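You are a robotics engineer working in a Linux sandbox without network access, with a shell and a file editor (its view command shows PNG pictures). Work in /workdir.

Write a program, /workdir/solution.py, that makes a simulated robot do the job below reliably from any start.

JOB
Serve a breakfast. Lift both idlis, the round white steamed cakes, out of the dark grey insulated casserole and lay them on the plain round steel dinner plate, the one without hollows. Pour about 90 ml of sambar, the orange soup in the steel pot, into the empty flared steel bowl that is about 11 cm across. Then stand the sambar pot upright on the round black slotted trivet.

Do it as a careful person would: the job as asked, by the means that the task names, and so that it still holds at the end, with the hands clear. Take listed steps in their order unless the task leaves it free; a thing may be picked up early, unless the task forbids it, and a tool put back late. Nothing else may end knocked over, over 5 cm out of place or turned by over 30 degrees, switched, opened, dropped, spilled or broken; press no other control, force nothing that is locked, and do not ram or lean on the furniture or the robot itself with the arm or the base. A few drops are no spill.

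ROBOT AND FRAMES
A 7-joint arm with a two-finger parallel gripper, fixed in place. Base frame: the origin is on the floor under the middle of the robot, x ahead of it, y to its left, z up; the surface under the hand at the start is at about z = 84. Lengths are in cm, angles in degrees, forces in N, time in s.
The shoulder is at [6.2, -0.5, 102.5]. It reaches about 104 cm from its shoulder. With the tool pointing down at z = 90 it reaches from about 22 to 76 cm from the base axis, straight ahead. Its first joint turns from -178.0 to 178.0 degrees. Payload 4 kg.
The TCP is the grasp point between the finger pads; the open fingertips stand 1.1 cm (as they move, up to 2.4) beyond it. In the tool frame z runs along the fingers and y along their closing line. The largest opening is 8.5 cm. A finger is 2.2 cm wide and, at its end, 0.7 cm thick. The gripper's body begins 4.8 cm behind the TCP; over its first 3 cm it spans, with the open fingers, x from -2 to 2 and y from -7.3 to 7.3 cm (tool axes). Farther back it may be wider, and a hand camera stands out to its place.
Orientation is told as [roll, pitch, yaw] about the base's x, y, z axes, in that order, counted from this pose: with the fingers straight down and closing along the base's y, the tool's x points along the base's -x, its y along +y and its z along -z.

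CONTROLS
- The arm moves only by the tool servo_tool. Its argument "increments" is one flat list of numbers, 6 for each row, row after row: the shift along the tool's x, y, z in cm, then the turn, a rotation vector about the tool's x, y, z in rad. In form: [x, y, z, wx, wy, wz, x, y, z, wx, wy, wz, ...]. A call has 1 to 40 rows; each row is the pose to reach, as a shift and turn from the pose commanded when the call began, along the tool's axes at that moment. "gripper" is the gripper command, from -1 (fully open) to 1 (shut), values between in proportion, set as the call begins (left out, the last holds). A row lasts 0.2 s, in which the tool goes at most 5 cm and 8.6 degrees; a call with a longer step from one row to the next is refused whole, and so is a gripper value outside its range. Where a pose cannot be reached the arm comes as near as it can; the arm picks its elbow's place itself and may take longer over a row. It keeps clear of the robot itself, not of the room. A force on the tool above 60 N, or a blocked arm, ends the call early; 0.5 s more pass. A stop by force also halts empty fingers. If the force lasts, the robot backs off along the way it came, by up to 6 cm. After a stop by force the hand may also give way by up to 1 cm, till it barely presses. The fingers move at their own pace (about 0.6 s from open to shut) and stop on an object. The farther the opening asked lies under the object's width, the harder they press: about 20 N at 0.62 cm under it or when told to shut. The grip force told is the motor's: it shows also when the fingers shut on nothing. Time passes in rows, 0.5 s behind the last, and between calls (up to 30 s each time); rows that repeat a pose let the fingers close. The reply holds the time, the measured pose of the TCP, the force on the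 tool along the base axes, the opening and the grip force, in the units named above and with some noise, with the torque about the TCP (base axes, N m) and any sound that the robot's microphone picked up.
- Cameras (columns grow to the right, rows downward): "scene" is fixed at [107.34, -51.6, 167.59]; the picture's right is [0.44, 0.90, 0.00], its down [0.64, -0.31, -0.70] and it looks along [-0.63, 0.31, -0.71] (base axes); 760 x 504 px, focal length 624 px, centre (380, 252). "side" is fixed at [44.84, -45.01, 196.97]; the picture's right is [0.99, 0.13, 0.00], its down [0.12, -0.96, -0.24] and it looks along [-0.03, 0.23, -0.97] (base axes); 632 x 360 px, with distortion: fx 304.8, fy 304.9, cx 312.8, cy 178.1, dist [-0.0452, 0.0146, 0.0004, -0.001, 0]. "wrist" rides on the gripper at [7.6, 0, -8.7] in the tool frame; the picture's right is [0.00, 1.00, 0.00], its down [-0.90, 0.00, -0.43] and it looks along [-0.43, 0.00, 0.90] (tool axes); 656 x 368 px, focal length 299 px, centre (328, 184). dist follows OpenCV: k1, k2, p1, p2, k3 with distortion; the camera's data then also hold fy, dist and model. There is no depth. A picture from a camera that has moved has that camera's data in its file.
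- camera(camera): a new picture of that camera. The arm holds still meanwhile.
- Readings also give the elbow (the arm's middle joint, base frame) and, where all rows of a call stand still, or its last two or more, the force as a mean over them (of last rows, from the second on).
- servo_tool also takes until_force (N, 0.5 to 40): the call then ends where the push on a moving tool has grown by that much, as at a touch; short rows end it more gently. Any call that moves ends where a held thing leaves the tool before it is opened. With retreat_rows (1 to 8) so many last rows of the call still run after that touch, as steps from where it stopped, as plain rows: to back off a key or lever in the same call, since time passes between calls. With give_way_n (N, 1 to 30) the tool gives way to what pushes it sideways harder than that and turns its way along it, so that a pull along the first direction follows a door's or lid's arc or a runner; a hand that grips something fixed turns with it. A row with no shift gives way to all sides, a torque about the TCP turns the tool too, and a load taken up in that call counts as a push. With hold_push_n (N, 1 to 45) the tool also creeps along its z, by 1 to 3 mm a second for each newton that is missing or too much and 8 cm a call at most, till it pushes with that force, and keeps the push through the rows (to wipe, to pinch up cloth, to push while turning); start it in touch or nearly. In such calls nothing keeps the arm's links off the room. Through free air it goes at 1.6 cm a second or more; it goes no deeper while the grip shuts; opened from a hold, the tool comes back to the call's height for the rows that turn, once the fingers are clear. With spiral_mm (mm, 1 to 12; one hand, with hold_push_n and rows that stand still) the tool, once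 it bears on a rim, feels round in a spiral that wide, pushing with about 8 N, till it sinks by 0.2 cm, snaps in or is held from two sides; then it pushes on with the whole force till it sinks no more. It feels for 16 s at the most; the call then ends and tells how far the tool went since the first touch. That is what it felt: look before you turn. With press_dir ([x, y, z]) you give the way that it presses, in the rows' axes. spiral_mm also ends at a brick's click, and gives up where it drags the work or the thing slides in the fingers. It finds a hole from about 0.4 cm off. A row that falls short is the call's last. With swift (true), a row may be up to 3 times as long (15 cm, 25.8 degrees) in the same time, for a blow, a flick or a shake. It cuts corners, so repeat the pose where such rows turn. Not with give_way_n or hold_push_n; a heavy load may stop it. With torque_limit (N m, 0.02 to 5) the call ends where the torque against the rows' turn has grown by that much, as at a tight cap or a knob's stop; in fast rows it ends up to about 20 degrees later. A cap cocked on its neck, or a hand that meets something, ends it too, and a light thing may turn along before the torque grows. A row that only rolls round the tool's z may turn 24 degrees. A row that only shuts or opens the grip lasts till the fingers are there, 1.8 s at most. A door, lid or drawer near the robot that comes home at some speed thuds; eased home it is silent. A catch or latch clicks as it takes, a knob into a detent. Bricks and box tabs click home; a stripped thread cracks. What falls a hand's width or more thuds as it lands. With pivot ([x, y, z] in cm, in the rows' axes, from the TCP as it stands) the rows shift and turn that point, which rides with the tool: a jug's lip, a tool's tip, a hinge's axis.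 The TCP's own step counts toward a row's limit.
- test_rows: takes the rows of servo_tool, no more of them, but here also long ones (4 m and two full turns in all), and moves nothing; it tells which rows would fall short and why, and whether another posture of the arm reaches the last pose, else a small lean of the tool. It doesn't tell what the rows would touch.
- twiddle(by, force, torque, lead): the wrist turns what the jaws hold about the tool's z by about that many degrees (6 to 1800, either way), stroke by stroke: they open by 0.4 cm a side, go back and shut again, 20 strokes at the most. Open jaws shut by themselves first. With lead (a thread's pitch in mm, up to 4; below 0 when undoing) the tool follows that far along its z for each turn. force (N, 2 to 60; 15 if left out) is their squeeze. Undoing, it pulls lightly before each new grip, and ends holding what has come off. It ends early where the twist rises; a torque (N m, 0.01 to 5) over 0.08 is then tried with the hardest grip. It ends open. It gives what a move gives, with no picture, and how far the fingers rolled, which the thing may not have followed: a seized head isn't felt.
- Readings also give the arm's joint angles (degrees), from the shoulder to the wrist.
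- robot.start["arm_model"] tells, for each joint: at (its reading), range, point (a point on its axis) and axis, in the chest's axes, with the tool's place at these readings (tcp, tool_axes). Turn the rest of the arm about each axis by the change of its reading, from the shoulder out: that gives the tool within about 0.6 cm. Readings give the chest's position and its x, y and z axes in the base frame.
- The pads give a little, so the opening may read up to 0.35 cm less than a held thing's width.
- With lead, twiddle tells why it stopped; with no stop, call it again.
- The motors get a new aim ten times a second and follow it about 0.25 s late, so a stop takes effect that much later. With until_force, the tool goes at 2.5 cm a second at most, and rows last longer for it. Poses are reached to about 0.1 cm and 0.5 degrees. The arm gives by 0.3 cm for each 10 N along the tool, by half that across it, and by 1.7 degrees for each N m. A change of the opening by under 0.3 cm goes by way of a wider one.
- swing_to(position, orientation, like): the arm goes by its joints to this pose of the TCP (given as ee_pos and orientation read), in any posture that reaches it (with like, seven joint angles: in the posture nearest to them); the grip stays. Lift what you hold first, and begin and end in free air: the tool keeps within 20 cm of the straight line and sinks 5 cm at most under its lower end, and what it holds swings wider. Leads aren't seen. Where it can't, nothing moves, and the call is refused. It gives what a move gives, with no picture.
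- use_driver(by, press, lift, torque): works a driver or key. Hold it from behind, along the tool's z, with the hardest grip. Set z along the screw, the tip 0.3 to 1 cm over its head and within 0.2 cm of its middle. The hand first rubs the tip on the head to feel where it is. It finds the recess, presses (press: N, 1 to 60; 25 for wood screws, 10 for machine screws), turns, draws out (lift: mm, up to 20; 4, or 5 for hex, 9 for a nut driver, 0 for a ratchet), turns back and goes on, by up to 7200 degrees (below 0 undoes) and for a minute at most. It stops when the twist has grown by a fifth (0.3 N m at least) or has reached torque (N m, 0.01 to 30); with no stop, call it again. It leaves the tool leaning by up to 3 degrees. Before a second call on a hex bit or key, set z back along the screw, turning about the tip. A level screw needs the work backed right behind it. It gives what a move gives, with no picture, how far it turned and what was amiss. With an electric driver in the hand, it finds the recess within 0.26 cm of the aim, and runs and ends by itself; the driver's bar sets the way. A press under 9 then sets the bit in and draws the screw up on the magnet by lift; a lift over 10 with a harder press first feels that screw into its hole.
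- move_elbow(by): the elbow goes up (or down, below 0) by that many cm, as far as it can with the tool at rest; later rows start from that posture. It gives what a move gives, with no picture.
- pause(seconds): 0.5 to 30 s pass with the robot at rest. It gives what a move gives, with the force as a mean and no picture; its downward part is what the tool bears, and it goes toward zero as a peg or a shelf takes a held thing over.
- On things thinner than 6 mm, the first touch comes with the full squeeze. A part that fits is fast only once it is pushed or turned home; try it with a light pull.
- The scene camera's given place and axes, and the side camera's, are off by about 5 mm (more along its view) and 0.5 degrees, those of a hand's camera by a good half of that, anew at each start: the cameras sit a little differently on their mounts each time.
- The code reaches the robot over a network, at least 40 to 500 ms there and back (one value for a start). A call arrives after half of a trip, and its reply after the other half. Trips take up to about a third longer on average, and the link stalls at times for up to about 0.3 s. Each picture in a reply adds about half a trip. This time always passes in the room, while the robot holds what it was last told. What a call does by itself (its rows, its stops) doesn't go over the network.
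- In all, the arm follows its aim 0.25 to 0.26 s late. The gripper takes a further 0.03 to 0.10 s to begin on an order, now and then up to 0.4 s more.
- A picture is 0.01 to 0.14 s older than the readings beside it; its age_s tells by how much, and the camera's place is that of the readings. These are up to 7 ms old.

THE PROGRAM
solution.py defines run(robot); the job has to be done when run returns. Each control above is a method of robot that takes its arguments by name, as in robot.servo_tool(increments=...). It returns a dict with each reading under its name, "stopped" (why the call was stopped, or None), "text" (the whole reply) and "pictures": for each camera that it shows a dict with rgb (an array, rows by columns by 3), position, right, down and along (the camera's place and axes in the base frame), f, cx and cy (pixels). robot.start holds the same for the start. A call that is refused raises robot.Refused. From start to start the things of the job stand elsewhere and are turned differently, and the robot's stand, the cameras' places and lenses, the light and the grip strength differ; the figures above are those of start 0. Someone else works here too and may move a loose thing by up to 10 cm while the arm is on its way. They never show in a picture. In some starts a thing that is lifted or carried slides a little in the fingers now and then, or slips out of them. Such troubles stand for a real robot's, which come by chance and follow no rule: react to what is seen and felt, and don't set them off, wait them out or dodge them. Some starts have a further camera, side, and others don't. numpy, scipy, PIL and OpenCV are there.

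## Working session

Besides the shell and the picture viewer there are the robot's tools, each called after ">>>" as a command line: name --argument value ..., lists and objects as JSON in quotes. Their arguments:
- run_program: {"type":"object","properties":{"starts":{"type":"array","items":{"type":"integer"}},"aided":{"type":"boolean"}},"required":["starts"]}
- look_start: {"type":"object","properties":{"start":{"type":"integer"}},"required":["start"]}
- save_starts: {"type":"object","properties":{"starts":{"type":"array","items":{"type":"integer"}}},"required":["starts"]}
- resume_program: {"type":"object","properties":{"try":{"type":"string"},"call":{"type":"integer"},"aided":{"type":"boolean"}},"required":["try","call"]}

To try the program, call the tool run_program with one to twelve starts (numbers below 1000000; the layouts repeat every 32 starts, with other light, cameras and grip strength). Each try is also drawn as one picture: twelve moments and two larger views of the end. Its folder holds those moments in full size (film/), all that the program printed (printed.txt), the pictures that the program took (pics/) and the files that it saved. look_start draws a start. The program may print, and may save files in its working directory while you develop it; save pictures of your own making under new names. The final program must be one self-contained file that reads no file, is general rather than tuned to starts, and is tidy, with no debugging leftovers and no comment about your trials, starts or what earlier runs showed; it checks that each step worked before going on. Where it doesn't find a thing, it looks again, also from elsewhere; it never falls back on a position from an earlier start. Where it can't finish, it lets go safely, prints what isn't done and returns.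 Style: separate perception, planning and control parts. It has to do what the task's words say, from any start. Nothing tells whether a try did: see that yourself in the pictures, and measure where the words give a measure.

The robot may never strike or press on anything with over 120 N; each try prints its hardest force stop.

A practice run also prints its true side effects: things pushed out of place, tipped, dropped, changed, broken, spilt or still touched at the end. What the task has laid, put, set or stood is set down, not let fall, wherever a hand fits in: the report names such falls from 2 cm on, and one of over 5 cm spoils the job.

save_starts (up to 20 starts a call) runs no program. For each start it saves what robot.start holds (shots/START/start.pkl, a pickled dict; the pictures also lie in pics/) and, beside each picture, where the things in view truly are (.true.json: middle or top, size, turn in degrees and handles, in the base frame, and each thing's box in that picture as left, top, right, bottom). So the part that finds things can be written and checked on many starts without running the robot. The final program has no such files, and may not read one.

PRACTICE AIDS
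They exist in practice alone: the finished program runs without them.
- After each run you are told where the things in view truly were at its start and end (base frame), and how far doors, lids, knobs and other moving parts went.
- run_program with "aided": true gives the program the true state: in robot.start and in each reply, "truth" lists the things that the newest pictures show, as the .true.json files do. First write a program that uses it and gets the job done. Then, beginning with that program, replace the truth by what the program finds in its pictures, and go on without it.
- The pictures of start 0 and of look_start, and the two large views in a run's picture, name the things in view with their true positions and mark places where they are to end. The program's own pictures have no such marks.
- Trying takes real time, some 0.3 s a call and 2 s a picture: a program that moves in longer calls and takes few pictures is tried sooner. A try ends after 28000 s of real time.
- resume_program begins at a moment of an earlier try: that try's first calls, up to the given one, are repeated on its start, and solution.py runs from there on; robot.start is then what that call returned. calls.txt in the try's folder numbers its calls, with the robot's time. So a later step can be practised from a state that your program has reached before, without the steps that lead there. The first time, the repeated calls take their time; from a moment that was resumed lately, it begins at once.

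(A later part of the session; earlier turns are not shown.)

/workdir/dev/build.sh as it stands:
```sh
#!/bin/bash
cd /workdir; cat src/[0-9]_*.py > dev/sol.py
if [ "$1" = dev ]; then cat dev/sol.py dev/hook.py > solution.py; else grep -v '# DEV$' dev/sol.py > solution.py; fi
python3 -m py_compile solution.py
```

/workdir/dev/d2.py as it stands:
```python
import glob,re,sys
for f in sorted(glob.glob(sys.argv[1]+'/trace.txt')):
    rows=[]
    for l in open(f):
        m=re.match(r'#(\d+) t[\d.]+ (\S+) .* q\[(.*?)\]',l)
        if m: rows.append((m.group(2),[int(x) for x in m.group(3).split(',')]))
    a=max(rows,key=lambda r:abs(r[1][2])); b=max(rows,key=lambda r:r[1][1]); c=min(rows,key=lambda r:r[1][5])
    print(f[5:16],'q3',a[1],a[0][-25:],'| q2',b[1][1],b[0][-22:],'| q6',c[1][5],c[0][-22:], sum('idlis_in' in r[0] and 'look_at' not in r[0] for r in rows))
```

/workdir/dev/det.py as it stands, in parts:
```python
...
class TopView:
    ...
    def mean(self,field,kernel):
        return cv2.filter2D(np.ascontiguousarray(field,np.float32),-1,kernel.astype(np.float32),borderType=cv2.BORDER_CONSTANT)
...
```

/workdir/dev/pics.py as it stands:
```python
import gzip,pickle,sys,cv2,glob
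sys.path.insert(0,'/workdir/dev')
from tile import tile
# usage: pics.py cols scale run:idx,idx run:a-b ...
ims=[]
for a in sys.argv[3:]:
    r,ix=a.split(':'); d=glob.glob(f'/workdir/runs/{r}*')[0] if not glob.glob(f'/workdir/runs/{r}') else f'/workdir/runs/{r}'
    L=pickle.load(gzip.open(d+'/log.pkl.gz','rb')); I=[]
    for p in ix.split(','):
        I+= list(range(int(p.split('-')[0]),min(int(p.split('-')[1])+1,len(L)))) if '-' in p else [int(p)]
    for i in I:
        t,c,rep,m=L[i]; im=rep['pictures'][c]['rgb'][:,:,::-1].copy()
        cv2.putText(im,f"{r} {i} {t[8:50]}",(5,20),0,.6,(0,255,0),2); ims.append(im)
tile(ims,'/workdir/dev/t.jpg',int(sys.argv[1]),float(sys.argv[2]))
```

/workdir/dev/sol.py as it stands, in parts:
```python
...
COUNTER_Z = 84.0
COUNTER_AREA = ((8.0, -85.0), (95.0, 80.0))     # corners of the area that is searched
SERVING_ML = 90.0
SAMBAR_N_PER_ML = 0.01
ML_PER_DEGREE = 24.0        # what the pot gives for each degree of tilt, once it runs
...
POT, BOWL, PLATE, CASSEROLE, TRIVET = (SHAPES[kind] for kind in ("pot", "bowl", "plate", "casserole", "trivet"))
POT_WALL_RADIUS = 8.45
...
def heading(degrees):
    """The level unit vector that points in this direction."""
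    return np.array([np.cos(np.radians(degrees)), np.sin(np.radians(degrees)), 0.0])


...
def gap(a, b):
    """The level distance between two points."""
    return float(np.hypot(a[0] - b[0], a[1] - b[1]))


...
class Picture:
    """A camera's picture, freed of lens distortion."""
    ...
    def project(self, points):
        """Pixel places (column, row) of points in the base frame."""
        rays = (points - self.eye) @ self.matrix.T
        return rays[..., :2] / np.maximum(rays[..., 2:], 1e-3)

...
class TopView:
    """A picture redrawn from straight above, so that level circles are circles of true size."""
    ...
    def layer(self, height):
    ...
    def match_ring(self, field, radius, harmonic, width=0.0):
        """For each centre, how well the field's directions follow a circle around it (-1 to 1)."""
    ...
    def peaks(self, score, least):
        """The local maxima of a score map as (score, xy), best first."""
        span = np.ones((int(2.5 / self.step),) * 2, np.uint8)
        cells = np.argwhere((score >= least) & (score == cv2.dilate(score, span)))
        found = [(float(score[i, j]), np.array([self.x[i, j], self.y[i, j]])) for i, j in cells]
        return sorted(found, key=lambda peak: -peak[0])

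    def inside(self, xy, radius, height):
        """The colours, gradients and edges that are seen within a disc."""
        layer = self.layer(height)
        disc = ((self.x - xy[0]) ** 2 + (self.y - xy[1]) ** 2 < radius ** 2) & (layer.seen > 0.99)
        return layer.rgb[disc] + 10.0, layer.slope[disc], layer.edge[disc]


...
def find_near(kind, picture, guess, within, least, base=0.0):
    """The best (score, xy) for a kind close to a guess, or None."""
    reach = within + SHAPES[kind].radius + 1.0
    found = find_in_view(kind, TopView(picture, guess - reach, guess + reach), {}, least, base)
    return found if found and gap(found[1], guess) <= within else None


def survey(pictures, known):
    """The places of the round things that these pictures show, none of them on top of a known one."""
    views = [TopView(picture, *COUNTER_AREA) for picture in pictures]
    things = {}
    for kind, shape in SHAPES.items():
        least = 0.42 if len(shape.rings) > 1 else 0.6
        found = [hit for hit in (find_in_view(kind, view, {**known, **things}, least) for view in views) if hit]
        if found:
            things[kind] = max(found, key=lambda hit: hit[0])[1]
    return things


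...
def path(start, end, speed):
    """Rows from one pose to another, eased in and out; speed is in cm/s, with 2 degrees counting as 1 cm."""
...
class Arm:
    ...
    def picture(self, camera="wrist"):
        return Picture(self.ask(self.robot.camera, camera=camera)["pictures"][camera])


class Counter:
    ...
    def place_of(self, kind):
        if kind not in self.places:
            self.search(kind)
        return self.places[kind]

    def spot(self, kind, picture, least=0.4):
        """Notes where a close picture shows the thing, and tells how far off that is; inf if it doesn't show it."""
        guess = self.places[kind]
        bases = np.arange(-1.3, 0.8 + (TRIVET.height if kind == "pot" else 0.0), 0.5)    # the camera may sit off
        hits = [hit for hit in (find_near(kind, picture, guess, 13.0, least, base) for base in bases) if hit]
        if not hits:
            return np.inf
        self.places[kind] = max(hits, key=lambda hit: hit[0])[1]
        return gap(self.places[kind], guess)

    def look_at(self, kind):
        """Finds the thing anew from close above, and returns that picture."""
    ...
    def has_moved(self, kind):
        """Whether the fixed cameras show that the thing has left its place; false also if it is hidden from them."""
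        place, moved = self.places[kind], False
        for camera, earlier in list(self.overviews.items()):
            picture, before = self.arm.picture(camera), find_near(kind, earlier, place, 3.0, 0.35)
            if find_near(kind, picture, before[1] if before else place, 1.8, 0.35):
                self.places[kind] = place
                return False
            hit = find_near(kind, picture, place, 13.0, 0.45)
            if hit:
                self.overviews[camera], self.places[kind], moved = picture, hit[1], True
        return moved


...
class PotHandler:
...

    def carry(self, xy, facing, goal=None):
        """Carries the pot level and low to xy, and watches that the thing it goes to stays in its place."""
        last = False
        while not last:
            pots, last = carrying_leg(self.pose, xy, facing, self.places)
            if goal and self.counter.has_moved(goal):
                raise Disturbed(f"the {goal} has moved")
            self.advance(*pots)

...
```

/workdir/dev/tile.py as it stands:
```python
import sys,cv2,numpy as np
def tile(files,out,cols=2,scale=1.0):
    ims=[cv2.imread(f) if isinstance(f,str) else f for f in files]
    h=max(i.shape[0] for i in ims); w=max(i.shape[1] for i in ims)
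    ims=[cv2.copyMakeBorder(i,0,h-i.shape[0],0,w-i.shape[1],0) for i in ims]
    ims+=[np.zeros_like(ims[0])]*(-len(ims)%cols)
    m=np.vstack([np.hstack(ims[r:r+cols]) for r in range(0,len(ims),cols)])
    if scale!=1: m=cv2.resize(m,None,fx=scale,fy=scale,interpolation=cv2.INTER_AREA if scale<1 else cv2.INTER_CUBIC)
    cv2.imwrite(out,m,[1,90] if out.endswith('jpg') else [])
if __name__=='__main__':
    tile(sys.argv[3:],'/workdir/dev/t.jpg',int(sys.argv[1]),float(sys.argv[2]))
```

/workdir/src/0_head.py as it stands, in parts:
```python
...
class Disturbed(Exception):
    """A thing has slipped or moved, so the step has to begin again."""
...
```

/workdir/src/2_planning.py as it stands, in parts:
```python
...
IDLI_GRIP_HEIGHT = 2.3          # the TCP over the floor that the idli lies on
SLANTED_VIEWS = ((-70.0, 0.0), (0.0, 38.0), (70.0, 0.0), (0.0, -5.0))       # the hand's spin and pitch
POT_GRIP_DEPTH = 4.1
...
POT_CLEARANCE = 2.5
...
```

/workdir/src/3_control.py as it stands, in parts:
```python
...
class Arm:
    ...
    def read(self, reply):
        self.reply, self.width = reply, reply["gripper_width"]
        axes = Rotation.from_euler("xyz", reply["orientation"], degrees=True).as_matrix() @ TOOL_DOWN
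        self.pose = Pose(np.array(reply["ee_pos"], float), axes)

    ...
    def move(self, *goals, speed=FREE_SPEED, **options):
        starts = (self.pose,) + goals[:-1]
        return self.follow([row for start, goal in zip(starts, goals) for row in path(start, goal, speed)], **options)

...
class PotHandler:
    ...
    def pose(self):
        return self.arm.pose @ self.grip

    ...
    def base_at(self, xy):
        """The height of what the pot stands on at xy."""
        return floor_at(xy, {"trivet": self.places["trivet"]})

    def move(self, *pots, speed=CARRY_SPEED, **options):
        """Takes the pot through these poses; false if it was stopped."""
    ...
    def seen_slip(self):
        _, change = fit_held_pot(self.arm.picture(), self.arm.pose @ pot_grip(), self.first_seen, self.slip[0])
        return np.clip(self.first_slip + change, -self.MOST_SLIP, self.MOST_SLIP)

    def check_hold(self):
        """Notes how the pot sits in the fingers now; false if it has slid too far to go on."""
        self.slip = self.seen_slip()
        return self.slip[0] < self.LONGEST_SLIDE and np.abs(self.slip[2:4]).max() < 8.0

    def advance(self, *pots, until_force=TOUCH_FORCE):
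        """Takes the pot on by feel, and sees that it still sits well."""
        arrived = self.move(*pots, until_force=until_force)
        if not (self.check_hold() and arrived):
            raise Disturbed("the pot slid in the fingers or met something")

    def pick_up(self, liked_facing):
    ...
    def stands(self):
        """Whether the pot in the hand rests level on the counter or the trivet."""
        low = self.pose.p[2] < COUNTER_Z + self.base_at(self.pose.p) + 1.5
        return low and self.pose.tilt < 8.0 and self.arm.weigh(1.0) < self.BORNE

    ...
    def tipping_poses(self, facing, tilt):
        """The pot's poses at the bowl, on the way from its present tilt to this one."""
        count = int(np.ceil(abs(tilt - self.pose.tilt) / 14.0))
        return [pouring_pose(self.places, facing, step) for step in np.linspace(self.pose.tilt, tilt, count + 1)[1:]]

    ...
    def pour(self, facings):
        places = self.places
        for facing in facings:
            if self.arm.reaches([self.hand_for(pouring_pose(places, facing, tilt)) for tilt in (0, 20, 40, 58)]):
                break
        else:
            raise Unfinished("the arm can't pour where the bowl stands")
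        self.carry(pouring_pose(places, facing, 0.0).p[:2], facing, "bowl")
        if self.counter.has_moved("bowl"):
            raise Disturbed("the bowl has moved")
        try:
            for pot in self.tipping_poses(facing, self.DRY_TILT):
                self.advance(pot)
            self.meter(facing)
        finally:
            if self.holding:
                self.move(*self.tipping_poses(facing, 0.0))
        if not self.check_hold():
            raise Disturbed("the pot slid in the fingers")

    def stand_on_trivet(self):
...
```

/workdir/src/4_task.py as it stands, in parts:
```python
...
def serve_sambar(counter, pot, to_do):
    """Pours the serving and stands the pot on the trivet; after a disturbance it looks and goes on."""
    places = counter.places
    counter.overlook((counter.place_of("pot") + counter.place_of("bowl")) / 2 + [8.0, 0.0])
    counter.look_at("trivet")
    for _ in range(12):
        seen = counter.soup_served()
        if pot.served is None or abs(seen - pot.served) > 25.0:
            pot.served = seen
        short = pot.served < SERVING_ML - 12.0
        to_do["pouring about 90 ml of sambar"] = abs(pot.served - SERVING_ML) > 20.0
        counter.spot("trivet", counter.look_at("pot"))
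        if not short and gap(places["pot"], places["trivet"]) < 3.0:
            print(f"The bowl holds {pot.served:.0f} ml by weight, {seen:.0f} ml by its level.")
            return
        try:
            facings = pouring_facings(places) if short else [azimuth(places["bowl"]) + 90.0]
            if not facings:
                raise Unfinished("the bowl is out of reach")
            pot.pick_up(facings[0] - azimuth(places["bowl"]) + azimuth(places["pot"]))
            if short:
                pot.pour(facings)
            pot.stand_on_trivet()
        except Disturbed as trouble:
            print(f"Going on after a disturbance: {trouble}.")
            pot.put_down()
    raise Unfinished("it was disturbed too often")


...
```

```bash
cd /workdir; f(){ sed 's/new_follow<//; s/ q\[.*\]//; s/<serve_sambar//; s/<new_pick_up//' | grep -v " pic[0-9]\|near" | cut -c1-165; }; n=$(grep -n "FAULT drop pot late" runs/023_start4/trace.txt | cut -d: -f1); sed -n "$((n-3)),$((n+16))p" runs/023_start4/trace.txt | f; echo; n=$(grep -n "Going on" runs/023_start3/trace.txt | head -1 | cut -d: -f1); sed -n "$((n-14)),$((n+8))p" runs/023_start3/trace.txt | f; echo;  n=$(grep -n "FAULT slide pot" runs/023_start3/trace.txt | cut -d: -f1); sed -n "$((n-3)),$((n+22))p" runs/023_start3/trace.txt | f; grep levels runs/023*/trace.txt; python3 dev/d2.py 'runs/023*'
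```

```text
FAULT drop pot late
#140 t486.7 move<move<advance<carry<stand_on_trivet [51.06, -9.56, 96.96] [-10.9, -0.8, 173.2] F-8.33 w1.51 g24.2 
#141 t487.6 move<move<advance<carry<stand_on_trivet [51.11, -9.61, 97.02] [-10.6, -0.6, 173.4] F1.8 w2.64 g0.4 STOP stopped in row 1: the force on the tool changed b
#142 t489.0 ask<grip<move<move<advance<carry<stand_on_trivet [51.01, -9.71, 96.98] [-11.4, -0.6, 173.2] F-0.15 w0.96 g27.3 
#143 t490.6 ask<weigh<move<advance<carry<stand_on_trivet [51.02, -9.71, 96.98] [-11.4, -0.6, 173.2] F0.12 w0.96 g28.1 
    fit 538 [ 6.3   1.56 -2.34 -1.18 -2.83]
    hold False [ 4.5   1.   -2.34 -1.18  0.75] tilt 2.4 true tilt 0 err [ 0.  -0.4  2.1]
Going on after a disturbance: the pot slid in the fingers or met something.
#145 t494.1 move<move<put_down [51.51, -9.17, 97.55] [-9.8, -2.3, 173.2] F-0.33 w0.03 g21.1 STOP stopped in row 6: the held thing left the tool; the commanded pose i
#146 t495.8 ask<weigh<move<put_down [51.5, -9.19, 97.54] [-9.8, -2.3, 173.2] F0.19 w0.03 g21.2 
#147 t498.2 ask<grip<let_go<move<put_down [51.5, -9.19, 97.54] [-9.8, -2.3, 173.2] F-0.15 w4.3 g0.0 
#148 t501.2 move<let_go<move<put_down [51.71, -11.0, 107.33] [-9.8, -2.3, 173.2] F-0.14 w4.3 g0.0 
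#149 t502.8 ask<grip<let_go<move<put_down [51.71, -11.0, 107.32] [-9.8, -2.3, 173.2] F-0.02 w8.47 g0.0 
#150 t507.8 move<travel<look_at<soup_served [55.61, 31.8, 100.68] [0.1, 22.1, -147.5] F0.05 w8.47 g0.0 
    spot bowl 0.0 [57.6 33. ] [[57.6, 33.2, 86.7]]

    fit 384 [0.02 0.15 0.4  0.08 3.47]
#75 t257.1 move<move<advance<pick_up [45.21, -3.85, 93.17] [-10.9, -0.2, -173.7] F-8.84 w1.42 g32.3 
    fit 388 [-0.   -0.04  0.82 -0.14  0.25]
    hold True [-0.   -0.04  0.82 -0.14  3.02] tilt 1.0 true tilt 0 err [-0.2 -0.1  0.2]
#77 test_rows 'every row is in reach'
#79 t260.8 move<move<advance<carry<pour [46.18, -2.65, 93.26] [-11.0, 0.0, -171.1] F-9.5 w1.27 g32.5 STOP stopped in row 3: the force on the tool changed by as much 
#80 t262.6 ask<weigh<move<advance<carry<pour [46.18, -2.67, 93.25] [-11.0, 0.0, -171.1] F-8.99 w1.27 g33.4 
    fit 386 [ 0.09 -0.21  0.15  0.98  0.96]
    hold True [ 0.09 -0.21  0.15  0.98  3.73] tilt 1.0 true tilt 2 err [-0.3 -0.4  0.3]
Going on after a disturbance: the pot slid in the fingers or met something.
#82 t265.6 move<move<put_down [46.17, -2.79, 93.19] [-11.7, 0.1, -171.1] F-9.29 w1.27 g33.5 
#83 t267.6 move<move<put_down [46.18, -2.79, 93.14] [-12.1, 0.0, -171.1] F-9.23 w1.27 g33.1 
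    fit 383 [ 0.1  -0.19 -0.07  1.35  0.81]
#85 t270.7 move<move<lower<put_down [46.27, -2.83, 91.91] [-12.4, 0.0, -171.1] F-8.97 w1.27 g32.8 
#86 t273.2 move<lower<put_down [46.19, -2.82, 91.21] [-12.5, -0.2, -171.1] F-6.8 w1.27 g32.8 STOP stopped in row 9: the force on the tool changed by as much as was a
#87 t274.5 ask<weigh<lower<put_down [46.13, -2.74, 91.2] [-12.6, -0.1, -171.1] F-8.12 w1.27 g32.9 
#88 t276.5 move<lower<put_down [46.22, -2.81, 91.16] [-13.0, -0.7, -171.1] F-1.78 w1.27 g32.9 

FAULT slide pot
#113 t329.3 move<move<advance<pour [53.77, 10.65, 94.36] [-7.0, 2.6, -150.4] F-9.15 w0.94 g33.7 
#114 t330.5 release<<lambda><move<move<advance<pour [53.78, 10.59, 94.49] [-6.7, 2.8, -150.6] F-2.67 w2.27 g1.3 
#115 t332.0 ask<grip<release<<lambda><move<move<advance<pour [53.75, 10.65, 94.47] [-6.9, 2.9, -150.7] F0.53 w1.32 g36.2 
#116 t333.8 ask<weigh<move<advance<pour [53.73, 10.66, 94.47] [-7.0, 2.9, -150.7] F1.47 w1.32 g35.7 
    fit 408 [ 4.22  0.94  1.57 -4.04 -2.76]
    hold False [ 4.22  0.94  1.57 -4.04  2.34] tilt 1.3 true tilt 0 err [ 0.2  0.3 -0.3]
#118 t337.0 move<move<pour [54.27, 9.58, 97.22] [-6.8, 1.3, -145.5] F-3.71 w1.19 g36.3 
Going on after a disturbance: the pot slid in the fingers or met something.
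#119 t338.9 move<move<put_down [54.2, 9.53, 97.24] [-7.1, 1.5, -145.8] F-3.46 w1.19 g35.5 
#120 t340.9 move<move<put_down [54.21, 9.61, 97.37] [-7.1, 1.6, -145.7] F-4.03 w1.19 g35.8 
    fit 409 [ 3.77  0.07  3.31 12.04 -1.4 ]
#122 t345.0 move<move<lower<put_down [55.7, 6.72, 95.46] [-21.4, 3.3, -147.0] F-8.97 w1.11 g36.0 
#123 t347.5 move<lower<put_down [55.75, 6.71, 94.79] [-23.3, 2.5, -147.1] F-6.9 w1.1 g36.0 STOP stopped in row 8: the force on the tool changed by as much as was ask
#124 t348.8 ask<weigh<lower<put_down [55.78, 6.72, 94.87] [-23.1, 2.6, -147.0] F-5.52 w1.1 g35.7 
#125 t350.8 move<lower<put_down [55.72, 6.68, 94.73] [-23.6, 2.9, -147.0] F-3.34 w1.1 g35.6 
#126 t352.1 ask<weigh<lower<put_down [55.71, 6.68, 94.73] [-23.7, 2.9, -147.0] F-2.76 w1.1 g35.2 
#127 t353.9 ask<grip<let_go<lower<put_down [55.7, 6.75, 94.72] [-23.7, 2.9, -147.0] F-0.59 w4.24 g0.0 
#128 t357.1 move<let_go<lower<put_down [57.59, 3.06, 103.85] [-23.5, 3.0, -147.0] F-0.05 w4.24 g0.1 
#129 t358.9 ask<grip<let_go<lower<put_down [57.59, 3.06, 103.85] [-23.5, 3.0, -147.0] F-0.05 w8.49 g0.1 
#130 t363.1 move<travel<look_at<soup_served [37.86, 28.04, 100.56] [0.1, 21.8, -138.8] F0.01 w8.49 g0.0 
runs/023_start3/trace.txt:levels [83.0, 74.0, 97.0, 83.0]
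runs/023_start4/trace.txt:levels [82.0, 85.0, 95.0, 86.0]
runs/023_start4/trace.txt:levels [80.0, 85.0, 95.0, 86.0]
runs/023_start5/trace.txt:levels [92.0, 95.0, 110.0, 100.0]
runs/023_start6/trace.txt:levels [65.0, 71.0, 95.0, 77.0]
023_start3/ q3 [18, 6, -26, 114, 6, 39, -6] <soup_served<serve_sambar | q2 64 el<pick<new_pick<serve | q6 24 up_served<serve_sambar 0
023_start4/ q3 [127, -38, 77, 75, 40, 110, 142] ew_follow<move<rise<swing | q2 65 el<pick<new_pick<serve | q6 16 up_served<serve_sambar 0
023_start5/ q3 [-42, 24, -77, 73, 24, 100, 151] ew_follow<move<rise<swing | q2 55 el<pick<new_pick<serve | q6 12 up_served<serve_sambar 0
023_start6/ q3 [113, -31, 67, 87, 30, 105, 138] ew_follow<move<rise<swing | q2 59 el<pick<new_pick<serve | q6 18 up_served<serve_sambar 0
```

```bash
cd /workdir; for f in runs/02[0-3]*/trace.txt; do echo "$(echo $f | cut -c6-16) $(grep levels $f | tail -1) $(grep 'The bowl holds' $f | cut -c16-21)"; done; python3 - <<'E'
import gzip,pickle
L=pickle.load(gzip.open('/workdir/runs/023_start6/log.pkl.gz'))
print([(i,t[-40:]) for i,(t,c,r,m) in enumerate(L) if 'soup_served' in t])
E
```

```text
020_start11  
020_start12 levels [81.0, 94.0, 94.0, 100.0] 93 ml 
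020_start13 levels [91.0, 95.0, 88.0, 96.0] 88 ml 
020_start7/ levels [78.0, 95.0, 89.0, 92.0] 92 ml 
020_start8/ levels [91.0, 98.0, 90.0, 97.0] 95 ml 
020_start9/ levels [74.0, 87.0, 81.0, 88.0] 89 ml 
021_start14 levels [100.0, 98.0, 95.0, 100.0] 92 ml 
021_start15 levels [72.0, 98.0, 92.0, 106.0] 92 ml 
021_start16  
021_start17 levels [97.0, 96.0, 82.0, 98.0] 94 ml 
021_start18 levels [88.0, 98.0, 91.0, 96.0] 94 ml 
021_start19 levels [97.0, 99.0, 90.0, 109.0] 93 ml 
021_start20 levels [89.0, 92.0, 87.0, 92.0] 89 ml 
021_start21 levels [87.0, 101.0, 88.0, 101.0] 91 ml 
021_start24 levels [88.0, 100.0, 101.0, 99.0] 89 ml 
021_start25 levels [89.0, 91.0, 87.0, 90.0] 89 ml 
021_start26 levels [72.0, 89.0, 84.0, 90.0] 91 ml 
021_start27 levels [94.0, 100.0, 94.0, 99.0] 89 ml 
022_start1/ levels [81.0, 96.0, 89.0, 105.0] 85 ml 
022_start2/ levels [87.0, 91.0, 73.0, 102.0] 88 ml 
022_start3/  
022_start4/ levels [85.0, 95.0, 85.0, 103.0] 94 ml 
023_start3/ levels [83.0, 74.0, 97.0, 83.0] 89 ml 
023_start4/ levels [80.0, 85.0, 95.0, 86.0] 91 ml 
023_start5/ levels [92.0, 95.0, 110.0, 100.0] 95 ml 
023_start6/ levels [65.0, 71.0, 95.0, 77.0] 90 ml 
[(16, 'picture<look_at<soup_served<serve_sambar'), (56, 'picture<look_at<soup_served<serve_sambar'), (57, 'ask<picture<soup_served<serve_sambar'), (58, 'ask<picture<soup_served<serve_sambar'), (59, 'ask<picture<soup_served<serve_sambar')]
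```

```bash
cd /workdir; python3 - <<'E'
def sub(f,a,b):
    s=open(f).read(); assert s.count(a)==1,(f,a,s.count(a)); open(f,'w').write(s.replace(a,b))
H,P,PL,C,T=['src/'+n for n in ('0_head.py','1_perception.py','2_planning.py','3_control.py','4_task.py')]
sub(PL,"((-70.0, 0.0), (0.0, 38.0), (70.0, 0.0), (0.0, -5.0))","((0.0, -5.0), (-70.0, 0.0), (0.0, 38.0), (70.0, 0.0))")
sub(C,'''        """Takes the pot on by feel, and sees that it still sits well."""
        arrived = self.move(*pots, until_force=until_force)
        if not (self.check_hold() and arrived):
            raise Disturbed("the pot slid in the fingers or met something")
''','''        """Takes the pot on by feel and sees that it still sits well; one stop may be a mere jolt."""
        for _ in range(2):
            arrived = self.move(*pots, until_force=until_force)
            self.check_hold()
            if arrived:
                return
        raise Disturbed("the pot met something")
''')
sub(C,'''        """Notes how the pot sits in the fingers now; false if it has slid too far to go on."""
        self.slip = self.seen_slip()
        return self.slip[0] < self.LONGEST_SLIDE and np.abs(self.slip[2:4]).max() < 8.0
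''','''        """Notes how the pot sits in the fingers now, and that it hasn't slid too far to go on."""
        self.slip = self.seen_slip()
        if self.slip[0] > self.LONGEST_SLIDE or np.abs(self.slip[2:4]).max() > 8.0:
            raise Disturbed("the pot slid in the fingers")
''')
sub(C,'''            if self.holding:
                self.move(*self.tipping_poses(facing, 0.0))
        if not self.check_hold():
            raise Disturbed("the pot slid in the fingers")
''','''            if self.holding and not self.stands():
                self.move(*self.tipping_poses(facing, 0.0))
        self.check_hold()
''')
sub(C,"self.base_at(self.pose.p) + 1.5","self.base_at(self.pose.p) + POT_CLEARANCE")
sub(T,"abs(seen - pot.served) > 25.0","abs(seen - pot.served) > 30.0")
E
cat src/4_task.py | head -36; sed -n '/def meter/,/def pour/p' src/3_control.py
```

```text
# ----------------------------------------------------------------------------------------------
# The job
# ----------------------------------------------------------------------------------------------

def serve_sambar(counter, pot, to_do):
    """Pours the serving and stands the pot on the trivet; after a disturbance it looks and goes on."""
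    places = counter.places
    counter.overlook((counter.place_of("pot") + counter.place_of("bowl")) / 2 + [8.0, 0.0])
    counter.look_at("trivet")
    for _ in range(12):
        seen = counter.soup_served()
        if pot.served is None or abs(seen - pot.served) > 30.0:
            pot.served = seen
        short = pot.served < SERVING_ML - 12.0
        to_do["pouring about 90 ml of sambar"] = abs(pot.served - SERVING_ML) > 20.0
        counter.spot("trivet", counter.look_at("pot"))
        if not short and gap(places["pot"], places["trivet"]) < 3.0:
            print(f"The bowl holds {pot.served:.0f} ml by weight, {seen:.0f} ml by its level.")
            return
        try:
            facings = pouring_facings(places) if short else [azimuth(places["bowl"]) + 90.0]
            if not facings:
                raise Unfinished("the bowl is out of reach")
            pot.pick_up(facings[0] - azimuth(places["bowl"]) + azimuth(places["pot"]))
            if short:
                pot.pour(facings)
            pot.stand_on_trivet()
        except Disturbed as trouble:
            print(f"Going on after a disturbance: {trouble}.")
            pot.put_down()
    raise Unfinished("it was disturbed too often")


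def run(robot):
    def meter(self, facing):
        """Tips the pot on in ever smaller steps, till it has lost the weight of the missing soup."""
        wanted, gauge = SERVING_ML - self.served, PourGauge()
        full, steepest, self.served = self.arm.weigh(50.0), self.pose.tilt, None
        while gauge.poured < wanted - 5.0:
            tilt = steepest + np.clip(0.65 * (wanted - gauge.poured) / ML_PER_DEGREE, 0.2, 1.2)
            if tilt > self.STEEPEST_TILT:
                raise Unfinished("no more sambar runs out of the pot")
            if not self.move(pouring_pose(self.places, facing, tilt), speed=1.0):
                raise Disturbed("the pot met something")
            slide = self.seen_slip()[0]
            if abs(slide - self.slip[0]) > 0.5:
                self.slip = np.array([slide, *self.slip[1:]])
            if slide > self.LONGEST_SLIDE + 0.5:
                raise Disturbed("the pot slid in the fingers")
            self.arm.weigh(3.0)
            gauge.tipped(max(self.pose.tilt - steepest, 0.0))
            steepest = max(self.pose.tilt, steepest)
            gauge.weighed(full - self.arm.weigh(4.0), 4.0)
            if gauge.poured > 8.0:
                gauge.weighed(full - self.arm.weigh(15.0), 15.0)
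            print(f"tilt {tilt:.2f} true {self.pose.tilt:.2f} weighed {(full + self.arm.reply['mean force'][2]) / SAMBAR_N_PER_ML:.0f} poured {gauge.poured:.0f}")  # DEV
        self.served = SERVING_ML - wanted + gauge.poured

    def pour(self, facings):
```

```bash
cd /workdir; python3 - <<'E'
import gzip,pickle
for r in ('023_start5','023_start6','021_start27','021_start17'):
    L=pickle.load(gzip.open(f'/workdir/runs/{r}/log.pkl.gz'))
    print(r,[i for i,(t,c,rep,m) in enumerate(L) if 'stand_on_trivet' in t and c=='wrist'])
E
```

```text
023_start5 [51, 53, 55, 57, 59, 62]
023_start6 [47, 49, 51, 53, 55]
021_start27 [42, 45, 48, 51, 54]
021_start17 [44, 47, 50, 53]
```

```bash
cd /workdir; python3 dev/pics.py 4 0.55 023_start5:55,57,59,62 023_start6:49,51,53,55 021_start27:45,48,51,54 021_start17:44,47,50,53
```

```text
(no output)
```

View /workdir/dev/t.jpg

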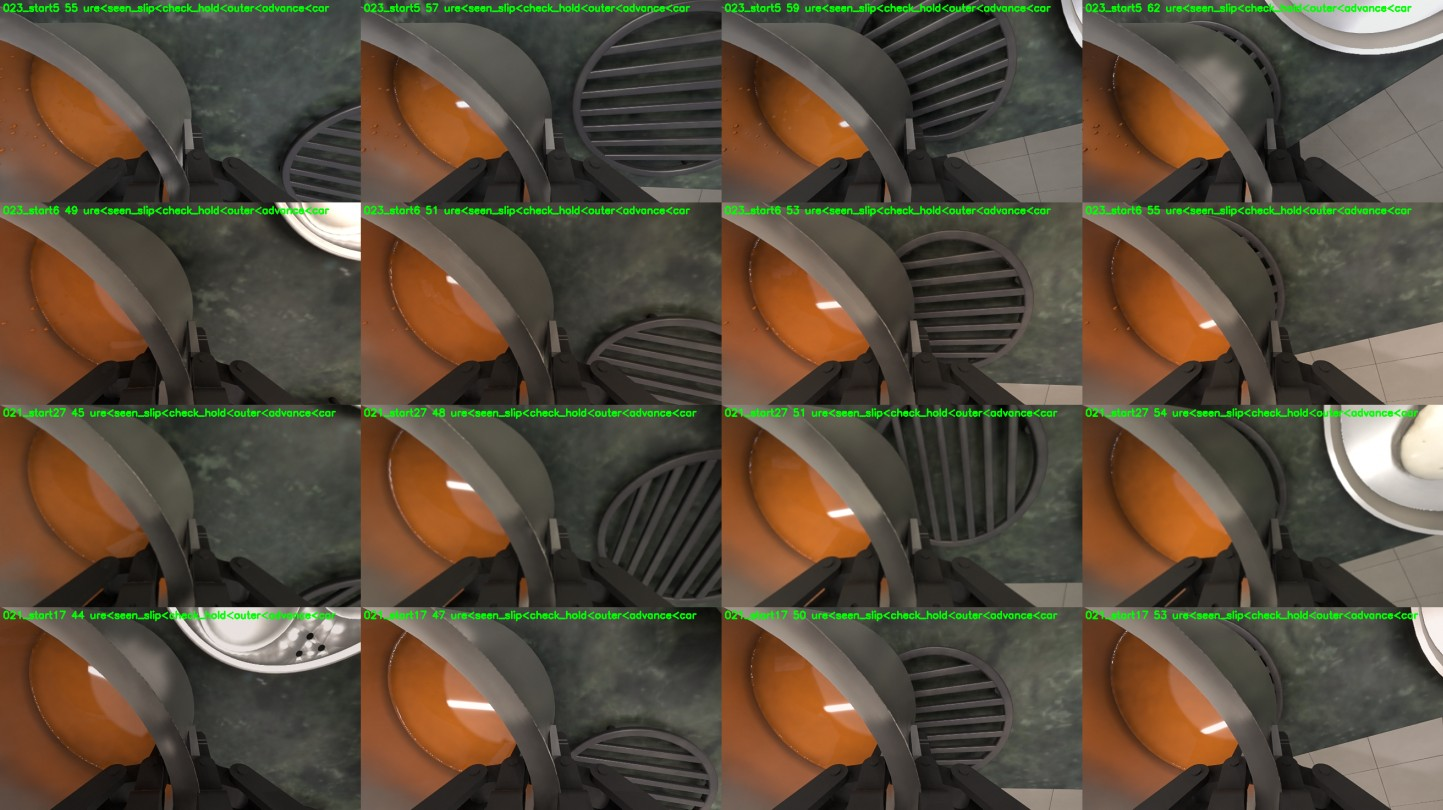

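```bash
cd /workdir; dev/build.sh dev; cat > dev/d4.py <<'E'
import sys,glob,gzip,pickle,re; sys.path.insert(0,'/workdir/dev')
import sol; from sol import *
C=[]
for f in sorted(glob.glob('runs/02[013]*/log.pkl.gz')):
    L=pickle.load(gzip.open(f)); T=None; I=[]
    for i,(t,c,rep,m) in enumerate(L):
        for x in rep.get('truth',[]):
            if x['name']=='trivet' and 'centre' in x: T=np.array(x['centre'][:2])
        if c=='wrist' and 'stand_on_trivet' in t: I.append(i)
    for i in I[-3:]: C.append((f[5:16],i-I[-1],L[i][2]['pictures']['wrist'],T,L[i][3]['ee_pos']))
pickle.dump(C,open('/tmp/triv.pkl','wb'))
E
python3 dev/d4.py; cat > dev/d5.py <<'E'
import sys,pickle; sys.path.insert(0,'/workdir/dev')
import sol; from sol import *
C=pickle.load(open('/tmp/triv.pkl','rb')); last=None
for n,k,d,T,ee in C:
    pic=Picture(d); view=TopView(pic,T-23,T+23)
    score=np.mean([view.match_ring(view.layer(h).edge,r,2) for r,h in TRIVET.rings],0)
    P=view.peaks(score,0.05); ll=lambda xy: abs(view.inside(xy,.85*8.2,1.8)[2].mean()) if len(view.inside(xy,.85*8.2,1.8)[2]) else 0
    t=[(v,xy) for v,xy in P if gap(xy,T)<1.8][:1]; f=[(v,xy) for v,xy in P if 1.8<=gap(xy,T)<13][:1]
    if n!=last: print('\n'+n,end=' '); last=n
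    print('|',' '.join(f"{v:.2f}({gap(xy,T):.1f},{ll(xy):.2f})" for v,xy in t) or '--','F',' '.join(f"{v:.2f}({ll(xy):.2f})" for v,xy in f),end=' ')
E
python3 dev/d5.py
```

```text
021_start14 | 0.36(0.3,0.57) F 0.24(0.49) | 0.19(0.1,0.29) F 0.18(0.29) | 0.15(0.6,0.06) F 0.24(0.03) 
021_start15 | 0.27(0.6,0.39) F 0.19(0.38) | 0.24(0.5,0.12) F 0.23(0.02) | 0.15(1.2,0.06) F 0.23(0.03) 
021_start17 | 0.32(0.1,0.25) F 0.14(0.10) | 0.26(0.1,0.29) F 0.15(0.22) | 0.17(0.1,0.04) F 0.21(0.02) 
021_start18 | 0.27(0.2,0.39) F 0.13(0.38) | 0.34(0.1,0.28) F 0.19(0.26) | 0.24(0.1,0.04) F 0.17(0.02) 
021_start19 | -- F 0.21(0.10) | 0.14(0.2,0.08) F 0.15(0.04) | 0.16(0.3,0.08) F 0.27(0.04) 
021_start20 | 0.35(0.3,0.27) F 0.17(0.11) | 0.38(0.2,0.33) F 0.23(0.24) | 0.19(0.7,0.04) F 0.20(0.02) 
021_start21 | 0.41(0.5,0.57) F 0.18(0.32) | 0.33(0.6,0.41) F 0.13(0.37) | 0.22(0.3,0.05) F 0.19(0.02) 
021_start24 | 0.24(0.6,0.47) F 0.25(0.38) | 0.27(0.7,0.45) F 0.15(0.07) | 0.18(0.3,0.06) F 0.21(0.06) 
021_start25 | 0.33(0.3,0.49) F 0.16(0.32) | 0.26(0.3,0.34) F 0.12(0.25) | 0.20(0.5,0.07) F 0.19(0.02) 
021_start26 | 0.25(1.0,0.51) F 0.14(0.39) | 0.32(0.2,0.42) F 0.20(0.11) | 0.20(0.2,0.04) F 0.21(0.03) 
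021_start27 | 0.30(0.4,0.55) F 0.17(0.32) | 0.31(0.4,0.42) F 0.12(0.25) | 0.24(0.4,0.06) F 0.23(0.01) 
023_start3/ | 0.40(0.1,0.55) F 0.17(0.40) | 0.25(0.5,0.34) F 0.14(0.07) | 0.24(0.1,0.08) F 0.19(0.04) 
023_start4/ | 0.33(0.1,0.38) F 0.27(0.32) | 0.23(0.2,0.36) F 0.14(0.20) | 0.23(0.2,0.05) F 0.21(0.02) 
023_start5/ | 0.41(0.3,0.53) F 0.20(0.47) | 0.26(0.5,0.42) F 0.19(0.37) | 0.25(0.4,0.03) F 0.20(0.03) 
023_start6/ | 0.23(0.2,0.38) F 0.14(0.18) | 0.35(0.2,0.38) F 0.22(0.21) | 0.20(0.2,0.05) F 0.20(0.00) 
```

```bash
cd /workdir; cat > dev/d6.py <<'E'
import sys,pickle; sys.path.insert(0,'/workdir/dev')
import sol; from sol import *
C=pickle.load(open('/tmp/triv.pkl','rb')); last=None
for n,k,d,T,ee in C:
    d=dict(d); c=int(d['cx']+0.08*d['f']); d['rgb']=d['rgb'][:,c:]; d['cx']-=c
    pic=Picture(d); view=TopView(pic,T-23,T+23)
    seen=view.match_ring(view.layer(1.8).seen,8.6,0)
    score=np.mean([view.match_ring(view.layer(h).edge,r,2) for r,h in TRIVET.rings],0)/np.maximum(seen,0.33)
    P=view.peaks(score,0.05); ll=lambda xy: abs(view.inside(xy,.85*8.2,1.8)[2].mean()) if len(view.inside(xy,.85*8.2,1.8)[2]) else 0
    t=[(v,xy) for v,xy in P if gap(xy,T)<1.8][:1]; f=[(v,xy) for v,xy in P if 1.8<=gap(xy,T)<13][:1]
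    if n!=last: print('\n'+n,end=' '); last=n
    print('|',' '.join(f"{v:.2f}({gap(xy,T):.1f},{ll(xy):.2f})" for v,xy in t) or '--','F',' '.join(f"{v:.2f}({gap(xy,T):.0f},{ll(xy):.2f})" for v,xy in f),end=' ')
E
python3 dev/d6.py
```

```text
021_start14 | 0.45(0.3,0.57) F 0.29(11,0.31) | 0.49(0.1,0.53) F 0.41(6,0.35) | 0.19(1.0,0.00) F 0.22(12,0.02) 
021_start15 | 0.49(0.6,0.50) F 0.34(3,0.48) | 0.54(0.6,0.46) F 0.35(4,0.36) | 0.22(1.2,0.00) F 0.25(12,0.00) 
021_start17 | 0.54(0.1,0.25) F 0.28(3,0.13) | 0.40(0.1,0.50) F 0.28(11,0.27) | 0.23(0.7,0.00) F 0.19(12,0.02) 
021_start18 | 0.52(0.2,0.39) F 0.31(4,0.35) | 0.53(0.1,0.45) F 0.41(7,0.31) | 0.29(0.2,0.00) F 0.20(6,0.12) 
021_start19 | 0.36(1.0,0.11) F 0.33(2,0.11) | 0.43(0.1,0.23) F 0.34(11,0.12) | 0.21(0.8,0.00) F 0.19(12,0.00) 
021_start20 | 0.60(0.3,0.27) F 0.33(5,0.16) | 0.61(0.3,0.54) F 0.35(5,0.40) | 0.19(0.7,0.00) F 0.22(5,0.13) 
021_start21 | 0.54(0.5,0.57) F 0.30(8,0.50) | 0.62(0.7,0.48) F 0.27(12,0.22) | 0.32(0.4,0.00) F 0.26(6,0.17) 
021_start24 | 0.57(0.6,0.47) F 0.36(7,0.58) | 0.41(0.8,0.52) F 0.35(4,0.51) | 0.18(0.2,0.00) F 0.21(6,0.15) 
021_start25 | 0.52(0.3,0.49) F 0.32(10,0.63) | 0.54(0.2,0.43) F 0.29(9,0.32) | 0.23(0.2,0.00) F 0.18(11,0.07) 
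021_start26 | 0.50(0.2,0.50) F 0.31(3,0.52) | 0.63(0.3,0.57) F 0.39(5,0.50) | 0.27(0.9,0.00) F 0.22(3,0.48) 
021_start27 | 0.52(0.4,0.55) F 0.38(5,0.50) | 0.62(0.4,0.49) F 0.34(13,0.25) | 0.27(0.4,0.00) F 0.22(6,0.14) 
023_start3/ | 0.40(0.3,0.56) F 0.25(9,0.42) | 0.48(0.4,0.46) F 0.31(6,0.43) | 0.46(0.2,0.49) F 0.22(5,0.33) 
023_start4/ | 0.33(0.1,0.38) F 0.31(12,0.15) | 0.42(0.2,0.39) F 0.30(8,0.48) | 0.20(0.7,0.00) F 0.21(7,0.05) 
023_start5/ | 0.64(0.3,0.53) F 0.31(6,0.33) | 0.61(0.4,0.60) F 0.43(3,0.55) | 0.23(0.5,0.00) F 0.22(6,0.09) 
023_start6/ | 0.58(0.2,0.38) F 0.28(4,0.44) | 0.48(0.2,0.51) F 0.31(11,0.33) | 0.25(0.5,0.00) F 0.12(13,0.02) 
```

```bash
cd /workdir; python3 - <<'E'
def sub(f,a,b):
    s=open(f).read(); assert s.count(a)==1,(f,a,s.count(a)); open(f,'w').write(s.replace(a,b))
H,P,PL,C,T=['src/'+n for n in ('0_head.py','1_perception.py','2_planning.py','3_control.py','4_task.py')]
sub(P,'''def survey(pictures, known):''','''def trivet_beside_pot(picture, guess):
    """Where the hand camera shows a part of the trivet, on the side that the held pot leaves free; or None."""
    view = TopView(picture, guess - MOST_SHIFT - TRIVET.radius, guess + MOST_SHIFT + TRIVET.radius)
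    layer = view.layer(TRIVET.height)
    columns = picture.project(np.dstack([view.x, view.y, np.full_like(view.x, COUNTER_Z + TRIVET.height)]))[..., 0]
    free = layer.seen * (columns > 0.54 * picture.rgb.shape[1])
    score = np.mean([view.match_ring(layer.edge * free, radius, 2) for radius, _ in TRIVET.rings], 0)
    shown = np.maximum(view.match_ring(free, TRIVET.radius - 0.4, 0), 0.33)
    return next((xy for _, xy in view.peaks(score / shown, 0.45) if gap(xy, guess) < MOST_SHIFT), None)


def survey(pictures, known):''')
sub(H,'''SERVING_ML = 90.0
''','''MOST_SHIFT = 13.0           # how far from its last known place a thing is looked for at first
SERVING_ML = 90.0
''')
sub(C,'''        hits = [hit for hit in (find_near(kind, picture, guess, 13.0, least, base) for base in bases) if hit]''',
'''        hits = [hit for hit in (find_near(kind, picture, guess, MOST_SHIFT, least, base) for base in bases) if hit]''')
sub(C,'''        """Whether the fixed cameras show that the thing has left its place; false also if it is hidden from them."""''',
'''        """Whether the cameras show, with the arm at rest, that the thing has left its place; false if it is hidden."""''')
sub(C,'''            hit = find_near(kind, picture, place, 13.0, 0.45)
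            if hit:
                self.overviews[camera], self.places[kind], moved = picture, hit[1], True
        return moved
''','''            hit = find_near(kind, picture, place, MOST_SHIFT, 0.45)
            if hit:
                self.overviews[camera], self.places[kind], moved = picture, hit[1], True
        if kind == "trivet" and not moved:
            seen = trivet_beside_pot(self.arm.picture(), place)
            if seen is not None and gap(seen, place) > 2.5:
                self.places[kind], moved = seen, True
        return moved
''')
sub(C,'''    def carry(self, xy, facing, goal=None):''','''    def carry(self, xy, facing, goal):''')
sub(C,'''            if goal and self.counter.has_moved(goal):''','''            if self.counter.has_moved(goal):''')
sub(T,'''    counter.look_at("trivet")
    for _ in range(12):
''','''    for _ in range(12):
        if gap(places["pot"], counter.place_of("trivet")) > POT_WALL_RADIUS + TRIVET.radius:
            counter.look_at("trivet")
''')
E
dev/build.sh dev; cat > dev/d7.py <<'E'
import sys,pickle,time; sys.path.insert(0,'/workdir/dev')
import sol; from sol import *
C=pickle.load(open('/tmp/triv.pkl','rb')); rng=np.random.default_rng(0); res={}
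t0=time.time()
for n,k,d,T,ee in C:
    pic=Picture(d)
    for off in (np.zeros(2),8*heading(rng.uniform(0,360))[:2]):
        s=trivet_beside_pot(pic,T+off); res.setdefault((k,bool(off.any())),[]).append('-' if s is None else f"{gap(s,T):.1f}")
g={}
for (k,o),v in res.items(): g.setdefault((0 if k==0 else 1 if k>=-3 else 2,o),[]).extend(v)
for k,v in sorted(g.items()): print(k,' '.join(v))
print((time.time()-t0)/len(C)/2)
E
python3 dev/d7.py
```

```text
(0, False) - - - - - - - - - - - 0.3 - - -
(0, True) - - - - - - - - - - - - - - -
(1, False) 0.2 - - 0.2 0.6 - 0.1 - 0.2 0.7 0.2 0.3 0.4 0.3 0.4
(1, True) 0.1 - - 0.2 0.6 - 0.1 - 0.3 0.7 0.2 0.3 0.4 0.3 0.4
(2, False) 0.4 0.6 0.2 0.7 0.3 0.4 0.5 0.3 0.2 - 0.2 0.1 - 0.4 -
(2, True) 0.3 0.5 0.3 0.6 0.2 0.3 0.5 0.2 0.2 - 0.2 0.1 - 0.4 -
0.3431213272942437
```

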